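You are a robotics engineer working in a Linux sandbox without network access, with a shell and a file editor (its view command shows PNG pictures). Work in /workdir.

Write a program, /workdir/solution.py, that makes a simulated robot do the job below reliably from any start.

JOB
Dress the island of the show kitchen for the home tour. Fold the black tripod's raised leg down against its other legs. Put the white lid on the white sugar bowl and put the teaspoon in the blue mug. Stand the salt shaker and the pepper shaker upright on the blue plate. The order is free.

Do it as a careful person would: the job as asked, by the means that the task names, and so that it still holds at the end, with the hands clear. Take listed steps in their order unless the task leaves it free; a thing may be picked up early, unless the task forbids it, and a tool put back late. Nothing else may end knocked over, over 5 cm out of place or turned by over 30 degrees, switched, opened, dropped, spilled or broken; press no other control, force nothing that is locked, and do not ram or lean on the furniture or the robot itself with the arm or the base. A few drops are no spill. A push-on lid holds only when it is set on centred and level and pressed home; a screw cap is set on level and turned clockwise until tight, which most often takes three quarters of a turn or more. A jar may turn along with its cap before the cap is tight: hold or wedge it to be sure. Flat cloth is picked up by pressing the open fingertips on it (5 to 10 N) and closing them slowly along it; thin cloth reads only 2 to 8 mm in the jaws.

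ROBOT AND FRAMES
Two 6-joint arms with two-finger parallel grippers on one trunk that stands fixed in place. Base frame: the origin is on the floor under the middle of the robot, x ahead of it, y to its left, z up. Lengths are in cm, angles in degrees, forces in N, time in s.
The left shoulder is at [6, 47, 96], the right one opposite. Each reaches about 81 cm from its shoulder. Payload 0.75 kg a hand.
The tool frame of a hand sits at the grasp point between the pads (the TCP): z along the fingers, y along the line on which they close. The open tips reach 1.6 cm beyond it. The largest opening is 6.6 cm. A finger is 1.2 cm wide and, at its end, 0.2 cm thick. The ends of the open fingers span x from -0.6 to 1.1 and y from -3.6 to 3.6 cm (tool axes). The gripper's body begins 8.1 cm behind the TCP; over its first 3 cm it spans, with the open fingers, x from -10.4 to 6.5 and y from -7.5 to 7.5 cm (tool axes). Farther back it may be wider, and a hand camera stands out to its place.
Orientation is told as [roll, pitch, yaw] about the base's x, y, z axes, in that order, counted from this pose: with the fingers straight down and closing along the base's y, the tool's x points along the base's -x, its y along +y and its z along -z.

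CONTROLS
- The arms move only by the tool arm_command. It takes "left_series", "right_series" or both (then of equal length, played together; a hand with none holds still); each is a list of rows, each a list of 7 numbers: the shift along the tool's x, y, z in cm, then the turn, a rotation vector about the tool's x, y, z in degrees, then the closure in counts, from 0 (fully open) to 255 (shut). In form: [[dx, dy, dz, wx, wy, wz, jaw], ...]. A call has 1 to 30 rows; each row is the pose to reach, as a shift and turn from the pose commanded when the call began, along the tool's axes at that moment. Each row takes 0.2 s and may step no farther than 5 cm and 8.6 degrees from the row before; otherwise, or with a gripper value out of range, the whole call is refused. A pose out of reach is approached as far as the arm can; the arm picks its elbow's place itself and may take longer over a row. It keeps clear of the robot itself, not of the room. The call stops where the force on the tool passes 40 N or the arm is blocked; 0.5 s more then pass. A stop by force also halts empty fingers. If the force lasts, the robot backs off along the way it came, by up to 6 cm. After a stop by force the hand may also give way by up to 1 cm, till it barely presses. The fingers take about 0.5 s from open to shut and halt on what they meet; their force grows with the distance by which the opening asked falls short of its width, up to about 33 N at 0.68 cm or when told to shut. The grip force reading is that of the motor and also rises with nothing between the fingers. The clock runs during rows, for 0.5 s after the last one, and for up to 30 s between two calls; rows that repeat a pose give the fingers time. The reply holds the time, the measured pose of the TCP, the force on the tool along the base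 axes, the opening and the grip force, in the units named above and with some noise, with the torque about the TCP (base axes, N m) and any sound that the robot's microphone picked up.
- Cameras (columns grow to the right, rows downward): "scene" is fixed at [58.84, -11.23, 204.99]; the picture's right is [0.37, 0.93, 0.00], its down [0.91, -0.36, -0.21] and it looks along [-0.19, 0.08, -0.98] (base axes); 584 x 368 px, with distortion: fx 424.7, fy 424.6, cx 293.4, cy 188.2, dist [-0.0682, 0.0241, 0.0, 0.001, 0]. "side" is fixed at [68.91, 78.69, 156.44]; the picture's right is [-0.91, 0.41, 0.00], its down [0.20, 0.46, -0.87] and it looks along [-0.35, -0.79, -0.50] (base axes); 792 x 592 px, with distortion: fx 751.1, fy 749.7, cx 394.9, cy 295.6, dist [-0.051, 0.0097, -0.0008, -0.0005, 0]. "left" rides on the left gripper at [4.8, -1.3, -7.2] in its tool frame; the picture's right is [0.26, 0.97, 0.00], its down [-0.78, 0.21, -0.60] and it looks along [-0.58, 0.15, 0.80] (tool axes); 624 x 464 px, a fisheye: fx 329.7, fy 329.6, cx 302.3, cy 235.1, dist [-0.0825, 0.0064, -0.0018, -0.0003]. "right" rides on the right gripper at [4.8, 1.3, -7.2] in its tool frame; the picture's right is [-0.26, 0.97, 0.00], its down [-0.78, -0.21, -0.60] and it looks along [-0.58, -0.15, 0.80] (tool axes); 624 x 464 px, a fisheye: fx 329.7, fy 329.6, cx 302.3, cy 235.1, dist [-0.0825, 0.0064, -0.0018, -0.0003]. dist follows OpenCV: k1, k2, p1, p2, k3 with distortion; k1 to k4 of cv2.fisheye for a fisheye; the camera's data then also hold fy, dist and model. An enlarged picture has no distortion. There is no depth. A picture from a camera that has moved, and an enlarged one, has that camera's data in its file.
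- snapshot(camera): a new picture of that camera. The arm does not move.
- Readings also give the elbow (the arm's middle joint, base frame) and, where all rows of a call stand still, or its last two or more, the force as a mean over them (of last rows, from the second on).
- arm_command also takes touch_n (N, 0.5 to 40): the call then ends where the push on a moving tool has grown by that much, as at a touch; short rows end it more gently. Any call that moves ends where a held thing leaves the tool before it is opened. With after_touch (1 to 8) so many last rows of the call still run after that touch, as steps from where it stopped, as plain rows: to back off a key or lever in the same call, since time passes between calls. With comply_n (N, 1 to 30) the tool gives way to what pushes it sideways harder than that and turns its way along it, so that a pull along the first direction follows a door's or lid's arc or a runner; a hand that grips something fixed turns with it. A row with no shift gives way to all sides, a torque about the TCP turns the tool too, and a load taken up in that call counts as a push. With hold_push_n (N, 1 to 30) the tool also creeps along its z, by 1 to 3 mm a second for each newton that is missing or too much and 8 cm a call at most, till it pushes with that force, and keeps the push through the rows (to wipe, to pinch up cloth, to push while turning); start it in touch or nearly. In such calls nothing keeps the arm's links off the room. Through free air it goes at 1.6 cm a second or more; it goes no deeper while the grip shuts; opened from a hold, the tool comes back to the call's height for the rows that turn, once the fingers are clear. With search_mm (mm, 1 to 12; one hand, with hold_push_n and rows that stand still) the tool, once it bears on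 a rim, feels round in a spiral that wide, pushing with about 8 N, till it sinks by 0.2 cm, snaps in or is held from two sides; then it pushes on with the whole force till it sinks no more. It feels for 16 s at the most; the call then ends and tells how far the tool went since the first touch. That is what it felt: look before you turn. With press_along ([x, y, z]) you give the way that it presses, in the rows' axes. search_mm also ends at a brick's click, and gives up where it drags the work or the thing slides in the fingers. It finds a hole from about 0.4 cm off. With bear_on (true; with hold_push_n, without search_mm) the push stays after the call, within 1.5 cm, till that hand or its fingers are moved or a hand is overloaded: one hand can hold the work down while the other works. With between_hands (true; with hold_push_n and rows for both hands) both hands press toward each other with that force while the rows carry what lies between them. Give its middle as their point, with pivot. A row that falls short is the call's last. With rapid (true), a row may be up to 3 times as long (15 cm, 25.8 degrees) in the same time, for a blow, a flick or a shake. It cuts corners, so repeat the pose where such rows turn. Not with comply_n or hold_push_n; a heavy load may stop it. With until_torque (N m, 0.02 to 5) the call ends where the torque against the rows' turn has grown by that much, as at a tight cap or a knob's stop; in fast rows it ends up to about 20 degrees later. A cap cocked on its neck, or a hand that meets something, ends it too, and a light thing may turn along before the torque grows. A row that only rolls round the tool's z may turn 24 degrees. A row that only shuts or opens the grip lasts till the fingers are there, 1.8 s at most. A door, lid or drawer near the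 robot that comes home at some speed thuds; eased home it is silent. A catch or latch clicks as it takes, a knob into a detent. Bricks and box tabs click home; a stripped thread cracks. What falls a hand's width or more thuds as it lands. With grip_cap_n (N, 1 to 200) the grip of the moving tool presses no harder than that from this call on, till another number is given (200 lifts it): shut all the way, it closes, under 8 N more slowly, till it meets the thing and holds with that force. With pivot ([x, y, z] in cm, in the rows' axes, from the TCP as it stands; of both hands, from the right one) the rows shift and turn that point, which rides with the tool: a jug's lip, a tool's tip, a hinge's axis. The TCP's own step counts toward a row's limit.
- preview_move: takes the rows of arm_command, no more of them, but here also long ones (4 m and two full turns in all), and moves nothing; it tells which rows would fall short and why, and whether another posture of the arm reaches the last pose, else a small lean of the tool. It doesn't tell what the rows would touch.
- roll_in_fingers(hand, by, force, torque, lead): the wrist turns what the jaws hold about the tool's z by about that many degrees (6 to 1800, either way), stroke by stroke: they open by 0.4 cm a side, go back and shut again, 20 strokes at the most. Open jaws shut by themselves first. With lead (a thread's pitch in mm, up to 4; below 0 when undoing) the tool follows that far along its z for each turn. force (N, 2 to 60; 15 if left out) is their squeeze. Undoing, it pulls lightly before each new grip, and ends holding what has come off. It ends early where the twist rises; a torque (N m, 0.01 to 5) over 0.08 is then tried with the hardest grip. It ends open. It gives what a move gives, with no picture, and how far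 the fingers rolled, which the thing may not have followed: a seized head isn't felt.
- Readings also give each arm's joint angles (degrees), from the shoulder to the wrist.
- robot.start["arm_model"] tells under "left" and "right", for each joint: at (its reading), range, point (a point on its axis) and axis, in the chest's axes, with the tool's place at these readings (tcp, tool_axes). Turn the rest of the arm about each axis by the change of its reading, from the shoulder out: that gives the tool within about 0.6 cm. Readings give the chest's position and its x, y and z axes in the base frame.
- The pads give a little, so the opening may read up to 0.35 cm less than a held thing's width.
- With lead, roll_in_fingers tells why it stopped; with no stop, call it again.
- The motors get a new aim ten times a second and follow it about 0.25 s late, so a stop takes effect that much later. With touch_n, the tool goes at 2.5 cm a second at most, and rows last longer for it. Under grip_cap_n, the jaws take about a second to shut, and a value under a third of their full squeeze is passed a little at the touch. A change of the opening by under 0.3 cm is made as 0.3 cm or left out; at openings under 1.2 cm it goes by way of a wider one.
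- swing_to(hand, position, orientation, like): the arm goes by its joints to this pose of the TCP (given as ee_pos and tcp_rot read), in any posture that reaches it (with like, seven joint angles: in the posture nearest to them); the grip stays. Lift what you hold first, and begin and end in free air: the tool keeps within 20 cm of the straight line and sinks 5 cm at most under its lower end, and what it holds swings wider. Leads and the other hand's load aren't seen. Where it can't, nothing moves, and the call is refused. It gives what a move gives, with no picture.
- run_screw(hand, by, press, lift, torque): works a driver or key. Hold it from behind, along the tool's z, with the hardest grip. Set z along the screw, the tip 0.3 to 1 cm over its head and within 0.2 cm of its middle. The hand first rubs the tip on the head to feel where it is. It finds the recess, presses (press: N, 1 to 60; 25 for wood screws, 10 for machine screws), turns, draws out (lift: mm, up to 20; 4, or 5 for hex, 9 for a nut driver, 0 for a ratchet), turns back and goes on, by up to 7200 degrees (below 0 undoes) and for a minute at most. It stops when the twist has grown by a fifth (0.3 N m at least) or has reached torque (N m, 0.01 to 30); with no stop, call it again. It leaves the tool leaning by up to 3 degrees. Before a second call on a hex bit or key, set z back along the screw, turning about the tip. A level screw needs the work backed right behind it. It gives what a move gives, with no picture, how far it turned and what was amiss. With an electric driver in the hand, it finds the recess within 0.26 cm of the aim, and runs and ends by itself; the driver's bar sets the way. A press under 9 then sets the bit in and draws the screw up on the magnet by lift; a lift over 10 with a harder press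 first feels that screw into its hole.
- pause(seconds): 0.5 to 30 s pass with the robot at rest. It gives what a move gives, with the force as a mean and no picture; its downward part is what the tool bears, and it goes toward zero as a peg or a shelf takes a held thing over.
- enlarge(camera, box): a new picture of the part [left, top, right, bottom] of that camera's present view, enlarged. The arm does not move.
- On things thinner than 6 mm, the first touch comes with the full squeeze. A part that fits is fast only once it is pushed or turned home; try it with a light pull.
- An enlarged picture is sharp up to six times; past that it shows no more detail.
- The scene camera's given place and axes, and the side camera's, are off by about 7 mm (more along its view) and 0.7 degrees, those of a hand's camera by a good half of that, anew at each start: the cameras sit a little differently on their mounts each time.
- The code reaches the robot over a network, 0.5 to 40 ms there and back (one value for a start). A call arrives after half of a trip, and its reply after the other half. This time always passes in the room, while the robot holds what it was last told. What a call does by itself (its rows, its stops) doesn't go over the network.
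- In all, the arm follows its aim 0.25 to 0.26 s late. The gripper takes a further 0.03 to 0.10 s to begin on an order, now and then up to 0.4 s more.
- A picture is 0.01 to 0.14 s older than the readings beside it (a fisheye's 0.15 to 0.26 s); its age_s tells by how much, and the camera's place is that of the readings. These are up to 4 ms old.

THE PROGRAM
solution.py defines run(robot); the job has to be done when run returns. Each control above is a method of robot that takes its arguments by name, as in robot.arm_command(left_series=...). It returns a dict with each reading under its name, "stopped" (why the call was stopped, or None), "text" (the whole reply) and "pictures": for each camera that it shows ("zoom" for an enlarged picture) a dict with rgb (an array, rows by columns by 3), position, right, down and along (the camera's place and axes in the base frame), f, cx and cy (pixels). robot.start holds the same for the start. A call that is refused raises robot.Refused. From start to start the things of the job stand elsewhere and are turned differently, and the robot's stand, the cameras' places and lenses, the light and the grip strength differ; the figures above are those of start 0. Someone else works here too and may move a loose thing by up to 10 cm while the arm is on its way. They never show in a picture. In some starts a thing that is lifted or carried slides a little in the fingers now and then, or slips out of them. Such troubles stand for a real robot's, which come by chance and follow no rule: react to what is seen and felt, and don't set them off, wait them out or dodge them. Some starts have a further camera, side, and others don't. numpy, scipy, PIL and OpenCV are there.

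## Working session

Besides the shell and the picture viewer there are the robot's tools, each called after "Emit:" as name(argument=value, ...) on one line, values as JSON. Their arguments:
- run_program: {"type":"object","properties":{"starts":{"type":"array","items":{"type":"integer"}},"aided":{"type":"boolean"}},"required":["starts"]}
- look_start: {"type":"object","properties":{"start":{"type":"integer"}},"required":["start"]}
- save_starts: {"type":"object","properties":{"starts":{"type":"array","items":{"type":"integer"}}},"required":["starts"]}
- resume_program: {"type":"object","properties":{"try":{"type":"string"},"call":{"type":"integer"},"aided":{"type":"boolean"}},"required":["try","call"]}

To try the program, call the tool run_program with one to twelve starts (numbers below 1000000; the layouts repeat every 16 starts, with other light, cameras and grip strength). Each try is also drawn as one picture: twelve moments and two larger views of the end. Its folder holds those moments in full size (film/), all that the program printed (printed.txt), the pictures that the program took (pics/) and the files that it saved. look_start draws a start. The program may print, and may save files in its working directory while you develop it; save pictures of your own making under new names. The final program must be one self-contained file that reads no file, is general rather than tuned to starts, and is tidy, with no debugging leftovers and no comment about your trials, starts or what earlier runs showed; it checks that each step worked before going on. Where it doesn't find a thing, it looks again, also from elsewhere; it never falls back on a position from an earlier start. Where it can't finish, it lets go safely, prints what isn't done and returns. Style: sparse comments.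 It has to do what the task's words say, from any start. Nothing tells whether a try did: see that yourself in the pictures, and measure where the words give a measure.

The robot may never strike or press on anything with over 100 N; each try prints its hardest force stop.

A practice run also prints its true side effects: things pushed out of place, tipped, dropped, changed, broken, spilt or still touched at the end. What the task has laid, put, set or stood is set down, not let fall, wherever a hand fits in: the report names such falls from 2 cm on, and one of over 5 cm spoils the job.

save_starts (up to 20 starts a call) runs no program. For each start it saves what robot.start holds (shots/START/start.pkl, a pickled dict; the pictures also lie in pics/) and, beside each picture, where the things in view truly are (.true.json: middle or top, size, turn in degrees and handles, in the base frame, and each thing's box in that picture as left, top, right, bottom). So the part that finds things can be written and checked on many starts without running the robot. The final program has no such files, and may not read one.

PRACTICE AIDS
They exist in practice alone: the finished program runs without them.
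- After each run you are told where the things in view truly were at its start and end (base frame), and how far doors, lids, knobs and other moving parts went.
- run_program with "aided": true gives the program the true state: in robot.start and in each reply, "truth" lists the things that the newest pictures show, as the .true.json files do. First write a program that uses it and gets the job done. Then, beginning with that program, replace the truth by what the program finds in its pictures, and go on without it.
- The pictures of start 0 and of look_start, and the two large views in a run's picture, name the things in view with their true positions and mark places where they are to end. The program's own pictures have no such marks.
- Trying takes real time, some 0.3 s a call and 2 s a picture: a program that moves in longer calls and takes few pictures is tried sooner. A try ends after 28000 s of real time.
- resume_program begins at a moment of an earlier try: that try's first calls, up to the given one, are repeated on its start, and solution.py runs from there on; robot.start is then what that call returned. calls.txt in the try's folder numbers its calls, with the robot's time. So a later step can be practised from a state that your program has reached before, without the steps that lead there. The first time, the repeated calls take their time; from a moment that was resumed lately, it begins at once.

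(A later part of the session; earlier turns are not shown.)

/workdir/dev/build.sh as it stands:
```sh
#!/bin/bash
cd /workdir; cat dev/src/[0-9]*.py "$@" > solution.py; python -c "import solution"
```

```bash
cd /workdir; cat dev/src/40_survey.py
```

```text
# ---------------------------------------------------------------- finding things from above

COUNTER_COLOUR = np.array([1.14, 0.96, 0.9])


def ramp(value, low, high):
    return np.clip((value - low) / (high - low), 0, 1)


class Survey(Edges):
    """A picture from above, turned to look straight down, with the tone of each pixel."""

    def __init__(self, picture):
        grid, place = Grid(0.1), picture.pose.p
        view = picture.ideal((place[2] - TOP) / grid.step, (place[:2] - grid.low)[::-1] / grid.step)
        view.pose = Pose(place, np.array([[0.0, 1, 0], [1, 0, 0], [0, 0, -1]]))
        view.rgb, seen = picture.sample(grid.points(TOP))
        super().__init__(view)
        colours = blur(view.rgb, 1.0)
        middle = np.median(colours[240:500, 350:1250][seen[240:500, 350:1250]], 0)
        red, green, blue = np.moveaxis(np.log((colours + 4) / (middle + 4) * COUNTER_COLOUR, dtype=np.float32), -1, 0)
        plain = 1 - ramp(np.hypot(red - blue, 2 * green - red - blue), 0.13, 0.26)
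        dark = 1 - ramp(green, -0.7, -0.2)
        bluish = ramp(blue - red, 0.25, 0.5)
        small = sum(tone - cv2.morphologyEx(blur(tone, 2), cv2.MORPH_OPEN, disc(26)) for tone in (plain, bluish))
        contrast = blur(norm(self.slopes), 3)
        self.tones = {"grey": plain * seen, "white": plain * ramp(green, 0.05, 0.35), "dark": dark * seen,
                      "blue": bluish, "steel": np.clip(small, 0, 1) * (1 - dark)}
        self.tones["shade"] = self.tones["grey"] * (1 - self.tones["white"])
        self.tones["chrome"] = self.tones["steel"] * ramp(contrast, 0.03, 0.09)
        self.foreign = seen & ((plain * green > 0.4) | (green < -1.1) | (red - green > 0.7))
        self.claimed, self.spectra = np.zeros_like(self.hidden), {}

    def correlate(self, name, image, kernel):
        """The image's correlation with a kernel that is centred on pixel zero, at half the size."""
        if name not in self.spectra:
            self.spectra[name] = fft.fft2(sum(image[i::2, j::2] for i in (0, 1) for j in (0, 1)) / 4)
        return fft.ifft2(self.spectra[name] * np.conj(fft.fft2(kernel))).real

    def candidates(self, shape, count):
        """Poses at which the shape's top layer matches the picture's edges and tone best."""
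        top = replace(shape, layers=shape.layers[:1])
        middle = np.array([np.clip(self.view.pose.p[0], 44, 56), self.view.pose.p[1], TOP])
        height = TOP + self.outline(top, Pose(middle))[0][:, 2].mean()
        centre = self.view.project([*middle[:2], height])
        size = np.array(self.hidden.shape) // 2
        best, turns = np.zeros(size), np.zeros(size)
        for yaw in [0] if shape.round else range(0, 360, 2 if np.ptp(shape.points[:, 0]) > 20 else 4):
            pose = Pose(middle, rot_z(yaw))
            points, normals = self.outline(top, pose)
            columns, rows = np.round((self.view.project(pose.apply(points)) - centre) / 2).astype(int).T
            lines = np.zeros(size, np.complex64)
            np.add.at(lines, (rows, columns), np.square(normals @ [1, 1j]) / len(points))
            area = np.roll(self.tone_weights(top, pose)[0][::2, ::2], -np.round(centre[::-1] / 2).astype(int), (0, 1))
            tone = np.maximum(self.correlate(shape.tones[0], self.tones[shape.tones[0]], 4 * area), 0)
            match = (self.correlate("edges", self.directions, lines) + 0.3) * tone
            turns, best = np.where(match > best, yaw, turns), np.maximum(best, match)
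        peaks = np.argwhere((best == ndimage.maximum_filter(best, 15)) & (best > 0.02))
        peaks = peaks[np.argsort(-best[tuple(peaks.T)])[:count]]
        rays = np.c_[(2 * peaks[:, ::-1] + 0.5 - self.view.centre) / self.view.focal, np.ones(len(peaks))]
        places = meet_plane(self.view.pose.p, rays @ self.view.pose.R.T, height)
        return [Pose(np.r_[place[:2], TOP], rot_z(turns[tuple(peak)])) for place, peak in zip(places, peaks)]

    def tone_weights(self, shape, pose):
        """For each layer, weights that average over it; what surrounds a slim thing counts against it."""
        covered, weights = np.zeros_like(self.hidden), []
        for layer in shape.layers:
            before = covered.copy()
            draw_parts(self.view, layer, pose, covered)
            weights.append((covered - before) / np.float32(cv2.countNonZero(covered - before) + 1))
        if shape.tones[0] in ("steel", "chrome", "dark"):
            band = cv2.dilate(covered, disc(6)) - cv2.dilate(covered, disc(2))
            weights[0] -= band / np.float32(cv2.countNonZero(band) + 1)
        return weights

    def rating(self, shape, pose):
        shares = [np.vdot(self.tones[tone], w) for tone, w in zip(shape.tones, self.tone_weights(shape, pose))]
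        in_sight = self.shown(shape, pose) / max(len(self.outline(shape, pose)[0]), 1)
        return fit_score([self], shape, pose) * min(shares) * in_sight

    def find(self, shape, least, count=8):
        """The poses at which the shape is rated above least, best first."""
        rated = []
        for pose in self.candidates(shape, count):
            x, _ = search([self], shape, on_counter(pose), [0.6, 0.6] if shape.round else [0.8, 0.8, 4], tries=200)
            rated.append((self.rating(shape, on_counter(pose)(x)), on_counter(pose)(x)))
        found = []
        for rating, pose in sorted(rated, key=lambda entry: -entry[0]):
            if rating > least and all(norm(pose.p - other.p) > 3.5 for other in found):
                found.append(pose)
        return found

    def claim(self, shape, pose):
        """Keep what has been recognised from being taken for something else; of the plate, only the blue."""
        covered = np.zeros_like(self.hidden)
        draw_parts(self.view, shape.parts + shape.unseen, pose, covered)
        self.claimed |= cv2.dilate(covered, disc(8))
        taken = cv2.dilate(covered, disc(2)) * (self.tones["blue"] if shape is PLATE else 1)
        for tone in ("steel", "chrome"):
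            self.tones[tone] = self.tones[tone] * (1 - taken)
            self.spectra.pop(tone, None)

    def first(self, shape, least):
        for pose in self.find(shape, least):
            self.claim(replace(shape, unseen=[]) if shape is MUG else shape, pose)
            return pose
        return None

    def shakers(self, plate):
        """The two best fits of a cap with a shaker's body under it."""
        rated, camera = [], self.view.pose.p
        for cap in self.find(CAP, 0.08):
            foot, top = cap, cap.p + CAP_HEIGHT * UP
            if plate and norm((cap.p - plate.p)[:2]) < PLATE_FLAT + SHAKER_RADIUS:
                foot = Pose(meet_plane(camera, top - camera, top[2] + PLATE_FLOOR) - CAP_HEIGHT * UP)
            body = search([self], SHAKER, on_counter(foot), [0.3, 0.3], tries=100)[1]
            rated.append((self.rating(CAP, cap) * body, foot))
        return [foot for rating, foot in sorted(rated, key=lambda entry: -entry[0])[:2] if rating > 0.065]

    def toppled(self, plate):
        """A shaker that lies on its side, on the counter or on the plate."""
        pose = self.first(TOPPLED_FROM_ABOVE, 0.18)
        if pose is None or fit_score([self], TOPPLED_FROM_ABOVE, pose) < 0.37:
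            return None
        return pose.shifted(PLATE_FLOOR * UP) if plate and norm(pose.p - plate.p) < 8 else pose

    def handle_turn(self, mug):
        body = np.zeros_like(self.hidden)
        draw_parts(self.view, MUG.parts, mug, body)
        beyond = (self.tones["blue"] - 0.4) * (1 - cv2.dilate(body, disc(2)))

        def blueness(yaw):
            handle = np.zeros_like(body)
            draw_parts(self.view, MUG_HANDLE, Pose(mug.p, rot_z(yaw)), handle)
            return beyond[handle > 0].sum()

        return rot_z(max(range(0, 360, 4), key=blueness))

    def bowl_and_lid(self, covered):
        """The bowl's body and the lid on it, each fitted by itself."""
        seat = on_counter(covered.shifted(LID_SEAT * UP))
        lid = seat(search([self], LID, seat, [1.0, 1.0])[0])
        body, stand = replace(BOWL, layers=BOWL.layers[1:]), on_counter(covered)
        return stand(search([self.without(LID.parts, lid, 2)], body, stand, [1.0, 1.0])[0]), lid

    def mouth(self, mug):
        """The relative brightness of what shows within the mug's rim."""
        points = Grid(0.1, (-3.5, -3.5), (3.5, 3.5)).points(MUG_RIM)
        light = np.log(blur(self.view.sample(mug.p + points)[0].mean(-1), 1.0) + 12)[norm(points[..., :2]) < 3.1]
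        return light - np.median(light)

    def leg_opening(self, tripod):
        return max(range(54), key=lambda opening: fit_score([self], UPPER_LEG, tripod @ leg_pose(opening)))

    def clutter(self, beyond):
        """Posts round whatever else stands on the counter beyond some x; only a white plate is low."""
        plate = self.first(replace(PLATE, tones=("white",)), 0.15)
        posts = [[*plate.p[:2], 10.0, TOP + 3.5]] if plate else []
        grid = Grid(0.1)
        other = (blur(self.foreign, 4) > 0.5) & (self.claimed == 0) & (grid.points(TOP)[..., 0] > beyond)
        depth = cv2.distanceTransform(np.uint8(other), cv2.DIST_L2, 5)
        while depth.max() > 13:
            cell = np.unravel_index(depth.argmax(), depth.shape)
            posts.append([*grid.at(cell, 0)[:2], grid.step * depth[cell] + 1, TOP + 12])
            cv2.circle(depth, cell[::-1], int(depth[cell]) + 10, 0, -1)
        return Obstacles(posts)


@dataclass
class Things:
    """Where everything is; None or missing where it has not been found."""
    tripod: Pose = None
    opening: float = None
    folded: bool = False
    lid: Pose = None
    bowl: Pose = None
    covered: bool = False
    mug: Pose = None
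    mouth: np.ndarray = None
    filled: bool = False
    spoon: Pose = None
    plate: Pose = None
    shakers: list = field(default_factory=list)
    toppled: list = field(default_factory=list)
    clutter: Obstacles = Obstacles()

    def on_plate(self, shaker):
        return self.plate is not None and norm((shaker.p - self.plate.p)[:2]) < PLATE_FLAT - SHAKER_RADIUS / 2

    def loose_shakers(self):
        return [shaker for shaker in self.shakers if not self.on_plate(shaker)]

    def complete(self):
        needed = (self.tripod, self.bowl, self.lid or self.covered, self.mug, self.spoon or self.filled, self.plate)
        return all(needed) and len(self.shakers + self.toppled) == 2

    def add_missing(self, other):
        for keys in "tripod opening folded", "bowl covered", "lid", "mug filled", "spoon", "plate":
            if getattr(self, keys.split()[0]) is None:
                vars(self).update({key: getattr(other, key) for key in keys.split()})
        for mine, others in (self.shakers, other.shakers), (self.toppled, other.toppled):
            known = self.shakers + self.toppled
            mine += [new for new in others if all(norm(new.p - old.p) > 3.5 for old in known)][:2 - len(known)]

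    def bodies(self, *without):
        things = [(TRIPOD, self.tripod), (LID, self.lid), (COVERED_BOWL if self.covered else BOWL, self.bowl),
                  (FILLED_MUG if self.filled else MUG, self.mug), (SPOON, self.spoon),
                  (HOLLOW_PLATE if self.toppled else PLATE, self.plate),
                  *[(SHAKER, shaker) for shaker in self.shakers], *[(TOPPLED, shaker) for shaker in self.toppled]]
        if self.tripod and all(self.tripod is not other for other in without):
            things += [(LEG, self.tripod @ leg_pose(self.opening + doubt)) for doubt in (-4, 5)]
        return [(shape, pose) for shape, pose in things if pose and all(pose is not other for other in without)]

    def obstacles(self, *without):
        return sum(itertools.starmap(Obstacles.around, self.bodies(*without)), self.clutter)


def find_things(survey, witnessed, empty_mouth=None):
    """What a survey shows. It is too coarse to prove a step by itself; witnessed names those seen done close up."""
    things = Things(tripod=survey.first(TRIPOD, 0.15), mug=survey.first(MUG, 0.15), bowl=survey.first(BOWL, 0.45))
    if things.tripod:
        things.opening = survey.leg_opening(things.tripod)
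        things.folded = "leg" in witnessed and things.opening < 15
        survey.claim(LEG, things.tripod @ leg_pose(things.opening))
    if things.mug:
        things.mug = Pose(things.mug.p, survey.handle_turn(things.mug))
        survey.claim(MUG, things.mug)
        things.mouth = survey.mouth(things.mug)
        changed = empty_mouth is not None and np.sum(np.abs(things.mouth - empty_mouth) > 0.2) >= 5
        things.filled = changed or "teaspoon" in witnessed
    if things.bowl:
        things.lid = survey.first(LID, 0.55)
    elif covered := survey.first(COVERED_BOWL, 0.45):
        things.bowl, lid = survey.bowl_and_lid(covered)
        things.covered = "lid" in witnessed and norm((lid.p - things.bowl.p)[:2]) < 0.3
        things.lid = None if things.covered else lid.shifted(0.3 * UP)
    things.plate = survey.first(PLATE, 0.4)
    things.spoon = survey.first(SPOON, 0.36 if things.filled else 0.31)
    things.filled &= things.spoon is None
    things.shakers = survey.shakers(things.plate)
    for shaker in things.shakers:
        survey.claim(SHAKER, shaker)
    while len(things.shakers + things.toppled) < 2 and (shaker := survey.toppled(things.plate)):
        things.toppled.append(shaker)
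    things.clutter = survey.clutter(things.tripod.p[0] if things.tripod else 45)
    return things
```

```bash
cd /workdir; cat dev/src/50_plan.py
```

```text
# ---------------------------------------------------------------- planning

STAND_OFF, LIFT = 5.0, 1.8
PAD_X = 0.3
YAWS = range(0, 360, 15)


def grip_at(point, axes, depth):
    """The tool's pose, in a thing's frame, that has this point on the pads at tool z = depth."""
    return Pose(point - axes @ [PAD_X, 0, depth], axes)


def spoon_grip(lean, roll):
    """The handle's edges pinched with the fingertips, which lean toward the spoon's bowl."""
    height = 0.55 * math.sin(math.radians(abs(lean))) - 0.04
    return grip_at(np.array([-3.2, 0, height]), hand_axes(0, lean, roll), 1.6)


def overturned(shape, slope):
    axes = rot_y(slope) @ rot_x(180)
    return Pose(-(shape.points @ axes[2]).min() * UP, axes)


@dataclass
class Cargo:
    """A kind of thing to carry."""
    name: str
    shape: Shape
    spine: list  # two points on its long axis
    width: float
    held_gaps: tuple  # the least and the most that the fingers read while they hold it
    wide: float  # the openings to take it and to leave it
    loose: float
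    slides: tuple  # how far it may slide along and across its spine, and pivot
    doubt: float  # by how much a fit must improve to show that it has
    slack: float  # how far from its place it may be let go
    grips: list  # (tool pose in its frame, cost) pairs
    lies: tuple = (Pose(np.zeros(3)),)  # the ways in which it can rest, the usual one first


LID_CARGO = Cargo(
    "lid", LID, [(0, 0, 0), (0, 0, 4)], width=1.9, held_gaps=(0.7, 2.4), wide=4.6, loose=3.6,
    slides=(0.7, 0.9, 25), doubt=0.17, slack=0.35,
    grips=[(grip_at(KNOB_HEIGHT * UP, hand_axes(0, tilt), 0.75), ((tilt - 45) / 18) ** 2)
           for tilt in (15, 30, 45, 54, 60, 64)])
SPOON_CARGO = Cargo(
    "teaspoon", SPOON, [(7, 0, 0.7), (-3.2, 0, 0.45)], width=0.8, held_gaps=(0.3, 1.2), wide=3.2, loose=2.4,
    slides=(2.5, 0.4, 30), doubt=0.2, slack=1.5,
    grips=[(spoon_grip(lean, roll), ((lean - 28) / 35) ** 2)
           for lean in (-35, -20, 0, 24, 35, 46) for roll in (0, 180)],
    lies=(Pose(np.zeros(3)), overturned(SPOON, 4.4)))
SHAKER_CARGO = Cargo(
    "shaker", SHAKER, [(0, 0, 0), (0, 0, 5)], width=3.9, held_gaps=(2.5, 4.5), wide=FULL_GAP, loose=5.6,
    slides=(2.8, 0.9, 20), doubt=0.1, slack=0.7,
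    grips=[(grip_at(height * UP, hand_axes(0, tilt), 0.3), ((tilt - 50) / 18) ** 2 + 1.5 * (height - 4))
           for height in (4.0, 4.8) for tilt in (32, 44, 54, 61, 67)])
TOPPLED_CARGO = replace(
    SHAKER_CARGO, shape=TOPPLED, spine=ON_ITS_SIDE.apply(SHAKER_CARGO.spine), wide=5.4,
    grips=[(grip_at(ON_ITS_SIDE.apply(4.2 * UP), hand_axes(180, lean, roll), depth), (lean / 35 - 1) ** 2 + 3 * depth)
           for lean in (-45, -25, 0, 24, 34, 45, 56) for roll in (0, 180) for depth in (0.6, 1.2)])


@dataclass
class Goal:
    """Where a thing may go, as (pose, cost) pairs, and what it goes onto.

    It arrives hover away, pauses near away, and comes down halfway between upright and its stem.
    """
    places: list
    hover: float = LIFT
    near: float = 1.1
    holder: str = None
    stem: tuple = (0, 0, 0)

    def above(self, place, height):
        return place.shifted(height * unit(UP + place.R @ self.stem))


def upright_places(spot, cost=0.0):
    return [(Pose(spot, rot_z(yaw)), cost) for yaw in YAWS]


def on_bowl(arms, things):
    """Level, or tipped a little for the sake of reach."""
    level = upright_places(things.bowl.p + LID_SEAT * UP)
    return Goal(level + [(pose @ Pose(0.25 * UP, rot_y(-4)), 1.0) for pose, _ in level], hover=2.4, holder="bowl")


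def in_mug(arms, things):
    """Bowl end just over the mug's floor, handle leaning toward the rim."""
    places = []
    for lean, short in itertools.product((-22, -12, 12, 22), (0.4, 1.0)):
        points = SPOON.points @ rot_y(90 - lean).T
        height = MUG_FLOOR + short - points[:, 2].min()
        at_rim = points[np.abs(points[:, 2] + height - MUG_RIM).argmin(), 0]
        rest = Pose(np.array([-np.sign(lean) * (MUG_MOUTH - 1.6) - at_rim, 0, height]), rot_y(90 - lean))
        places += [(Pose(things.mug.p, rot_z(yaw)) @ rest, 0.5 * (abs(lean) < 20) + 4 * (short - 0.4)) for yaw in YAWS]
    return Goal(places, hover=11.0, near=9.5, holder="mug", stem=(-1, 0, 0))


def on_plate(arms, things):
    """Clear of a shaker that is on the plate already, or else leaving room for the second one opposite."""
    spots = [things.plate.p + rot_z(yaw) @ [2.9, 0, PLATE_FLOOR] for yaw in range(0, 360, 30)]
    standing = [shaker for shaker in things.shakers if things.on_plate(shaker)]
    places = []
    for spot, opposite in zip(spots, np.roll(spots, len(spots) // 2, 0)):
        if not standing:
            taken = things.obstacles(*things.shakers) + Obstacles.around(SHAKER, Pose(spot))
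            goal = Goal(upright_places(opposite))
            later = [cost + stance.cost for arm, (grip, cost) in itertools.product(arms, SHAKER_CARGO.grips[1:5])
                     for stance in stances(arm, grip, goal, SHAKER_CARGO.loose, taken, keep=1)]
            places += upright_places(spot, min(later, default=50))
        elif min(norm((spot - other.p)[:2]) for other in standing) > 2 * SHAKER_RADIUS + 0.9:
            places += upright_places(spot)
    return Goal(places, hover=4.0, holder="plate")


def free_places(cargo, source, things):
    """Poses on the bare counter round where a thing was found, and rather farther from the edge."""
    obstacles, outline = things.obstacles(source), cargo.shape.points[::7]
    edge = min(source.apply(outline)[:, 0].min(), things.mug.p[0] - 10 if things.mug else np.inf)
    places = []
    for x, y in itertools.product((-14, -7, 0, 4, 9), range(-16, 17, 4)):
        for yaw in range(0, 360, 30):
            pose = Pose(np.r_[source.p[:2] + (x, y), TOP + 0.2], rot_z(heading(source.R[:, 0]) + yaw))
            points = pose.apply(outline)
            inland = points[:, 0].min() - edge
            if inland > -0.3 and obstacles.clearance(points, floor=False) > 1.5:
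                places.append((pose, math.hypot(x, y) / 12 + max(2 - inland, 0)))
    return places


def stood_up(arms, things):
    places = free_places(TOPPLED_CARGO, things.toppled[0], things)
    return Goal([(pose @ ON_ITS_SIDE.inverse(), cost) for pose, cost in places])


def laid_down(cargo, places, **details):
    return Goal([(pose @ lie, cost) for pose, cost in places for lie in cargo.lies], **details)


def backed(tool, by=STAND_OFF):
    return tool.shifted(-by * tool.R[:, 2])


def strain(q):
    """Grows as the arm stretches, the wrist straightens, or a joint nears its limit."""
    excess = [(57 - q[2]) / 9, (28 - q[4]) / 6, (q[4] - 112) / 6, (abs(q[3]) - 115) / 20, (abs(q[5]) - 145) / 15]
    return np.square(np.maximum(excess, 0)).sum() + 0.3 * (q[3] / 90) ** 2 if q[2] > 34 else np.inf


def crowding(clearance, wanted=2.0, least=0.35):
    return 4 * (max(wanted - clearance, 0) / (wanted - least)) ** 2 if clearance > least else np.inf


@dataclass
class Stance:
    """A way to have the hand at a thing: the joints there, backed off, and above."""
    cost: float
    thing: Pose
    joints: list


def stances(arm, grip, goal, gap, obstacles, keep=6):
    """The best stances with this grip on a thing at any of the goal's places."""
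    hand, found = hand_points(gap), []
    for pose, cost in goal.places:
        tool = pose @ grip
        q = arm.joints_for(tool)
        if q is not None and strain(q) < np.inf:
            joints = [q, arm.joints_for(backed(tool)), arm.joints_for(goal.above(pose, goal.hover) @ grip)]
            if all(other is not None and np.abs(other - q).max() < 50 for other in joints):
                found.append(Stance(cost + max(map(strain, joints)), pose, joints))
    best = []
    for stance in sorted(found, key=lambda stance: stance.cost):
        if len(best) >= keep and stance.cost > best[keep - 1].cost:
            break
        heights = (stance.thing @ grip).apply(hand)[:, 2] - TOP
        clearance = min(obstacles.clearance(swept_points(arm, q, hand), floor=False) for q in stance.joints)
        stance.cost += crowding(clearance) + crowding(heights[hand[:, 2] < -3].min(), wanted=1.5, least=0.5)
        stance.cost += crowding(heights.min(), wanted=-0.1, least=-0.25)
        best = sorted(best + [stance], key=lambda stance: stance.cost)
    return [stance for stance in best[:keep] if stance.cost < np.inf]


def laden(cargo, grip):
    """The outline of the hand with a thing in it."""
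    return np.r_[hand_points(cargo.width), grip.inverse().apply(cargo.shape.points[::5])]


def wrist_turn(start, end):
    return (np.abs(start - end)[3:].max() / 120) ** 2


def carry_route(arm, cargo, grip, start, end, obstacles):
    """Low over the bare counter, and over things with room for the cargo to slide in the fingers."""
    return route(arm, start, end, obstacles.taller(1.0), laden(cargo, grip), level=cargo.shape.round)


@dataclass
class Transfer:
    cost: float
    arm: Arm
    source: Pose
    grip: Pose
    pick: Stance
    place: Stance
    goal: Goal
    approach: list = None


def picks_of(arm, cargo, grip, source, obstacles, keep=6):
    turns = [(source @ Pose(np.zeros(3), rot_z(yaw)), 0) for yaw in (YAWS if cargo.shape.round else [0])]
    return stances(arm, grip, Goal(turns), cargo.wide, obstacles, keep)


def plan_transfer(arms, cargo, sources, goal, things):
    """The cheapest way to take one of the sources to the goal, or None."""
    options = []
    for source in sources:
        others = things.obstacles(source)
        for arm, (grip, cost) in itertools.product(arms, cargo.grips):
            picks = picks_of(arm, cargo, grip, source, others)
            ends = stances(arm, grip, goal, cargo.loose, others, keep=12) if picks else []
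            options += [Transfer(cost + pick.cost + place.cost + wrist_turn(pick.joints[2], place.joints[2]),
                                 arm, source, grip, pick, place, goal) for pick in picks for place in ends]
    for option in sorted(options, key=lambda option: option.cost)[:150]:
        arm, pick, others = option.arm, option.pick, things.obstacles(option.source)
        if carry_route(arm, cargo, option.grip, pick.joints[2], option.place.joints[2], others):
            option.approach = route(arm, arm.read, pick.joints[1], things.obstacles(), hand_points(cargo.wide), 4.0)
            if option.approach:
                return option
    return None


def plan_staging(arms, cargo, source, goal, things):
    """A way to lay a thing elsewhere on the counter, from where it is easy to take it to the goal."""
    others = things.obstacles(source)
    finishes = [(arm, grip, cost + end.cost) for arm, (grip, cost) in itertools.product(arms, cargo.grips)
                for end in stances(arm, grip, goal, cargo.loose, others, keep=1)]
    places = []
    for pose, cost in free_places(cargo, source, things):
        onward = [rest + pick.cost for arm, grip, rest in finishes
                  for pick in stances(arm, grip, Goal([(pose, 0)]), cargo.wide, others)]
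        if onward:
            places.append((pose, cost + min(onward)))
    return plan_transfer(arms, cargo, [source], laid_down(cargo, places), things)


def plan_delivery(arm, cargo, grip, goal, obstacles):
    """A stance at the goal for what the hand holds, and the way there."""
    ends = stances(arm, grip, goal, cargo.loose, obstacles, keep=25)
    for place in sorted(ends, key=lambda place: place.cost + wrist_turn(arm.read, place.joints[2])):
        path = carry_route(arm, cargo, grip, arm.read, place.joints[2], obstacles)
        if path:
            return place, path
    raise Trouble(f"no safe way found to set the {cargo.name} down")


PRESS_LEVER = 8.0
WIDEST_OPENING = 56


def pressing(tripod, opening, axes, beyond=0.0):
    """The tool's pose with the shut fingertips on the upper leg's back, or this far beyond it."""
    leg = tripod @ leg_pose(opening)
    tips = np.concatenate([part[:4] for part in finger_parts(0) if part[0, 2] > 1.5]) @ axes.T
    lead = tips.mean(0) + leg.R[:, 2] * ((tips - tips.mean(0)) @ leg.R[:, 2]).min()
    return Pose(leg.apply([-PRESS_LEVER, 0, LEG_BACK - beyond]) - lead, axes)


def plan_fold(arms, things):
    """An arm, tool axes with which it can press the leg all the way down, and the way there."""
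    tripod, hand, options = things.tripod, hand_points(0), []
    others = things.obstacles(tripod)
    openings = (min(things.opening + 8, WIDEST_OPENING), things.opening / 2, 0)
    for arm, yaw, tilt, roll in itertools.product(arms, YAWS, (0, 15, 30, 42), (0, 180)):
        axes = hand_axes(yaw, tilt, roll)
        joints = [arm.joints_for(pressing(tripod, opening, axes)) for opening in openings]
        if any(q is None for q in joints) or np.ptp(joints, axis=0).max() > 60:
            continue
        slant = max(angle_between(-axes[:, 2], (tripod @ leg_pose(opening)).R[:, 2]) for opening in openings)
        cost = max(map(strain, joints)) + (slant / 45) ** 2
        for q, opening in zip(joints, openings):
            leg = Obstacles.around(LEG, tripod @ leg_pose(opening))
            cost += crowding(others.clearance(swept_points(arm, q, hand)))
            cost += crowding(leg.clearance(swept_points(arm, q, hand[hand[:, 2] < -3])), least=0)
        options.append((cost, arm, axes))
    for cost, arm, axes in sorted(options, key=lambda option: option[0])[:20]:
        entry = arm.joints_for(backed(pressing(tripod, openings[0], axes), 3))
        path = cost < np.inf and entry is not None and route(arm, arm.read, entry, things.obstacles(), hand, 4.0)
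        if path:
            return arm, axes, path
    raise Trouble("no safe way found to the tripod's leg")
```

```bash
cd /workdir; dev/build.sh; wc -l solution.py; grep -n "open(\|pickle\|_log" solution.py | head; python - <<'E'
import ast,re,collections
src=open('solution.py').read(); t=ast.parse(src)
names=[]
for n in ast.walk(t):
    if isinstance(n,(ast.FunctionDef,ast.ClassDef)): names.append(n.name)
for n in t.body:
    if isinstance(n,ast.Assign):
        for x in n.targets:
            names+= [e.id for e in ast.walk(x) if isinstance(e,ast.Name)]
    if isinstance(n,(ast.Import,ast.ImportFrom)): names+=[a.asname or a.name for a in n.names]
print([n for n in names if len(re.findall(r'\b'+n+r'\b',src))<2 and not n.startswith('__')])
E
md5sum solution.py
```

```text
1977 solution.py
[]
a9409ae909d93a0e67b232a26122a47a  solution.py
```

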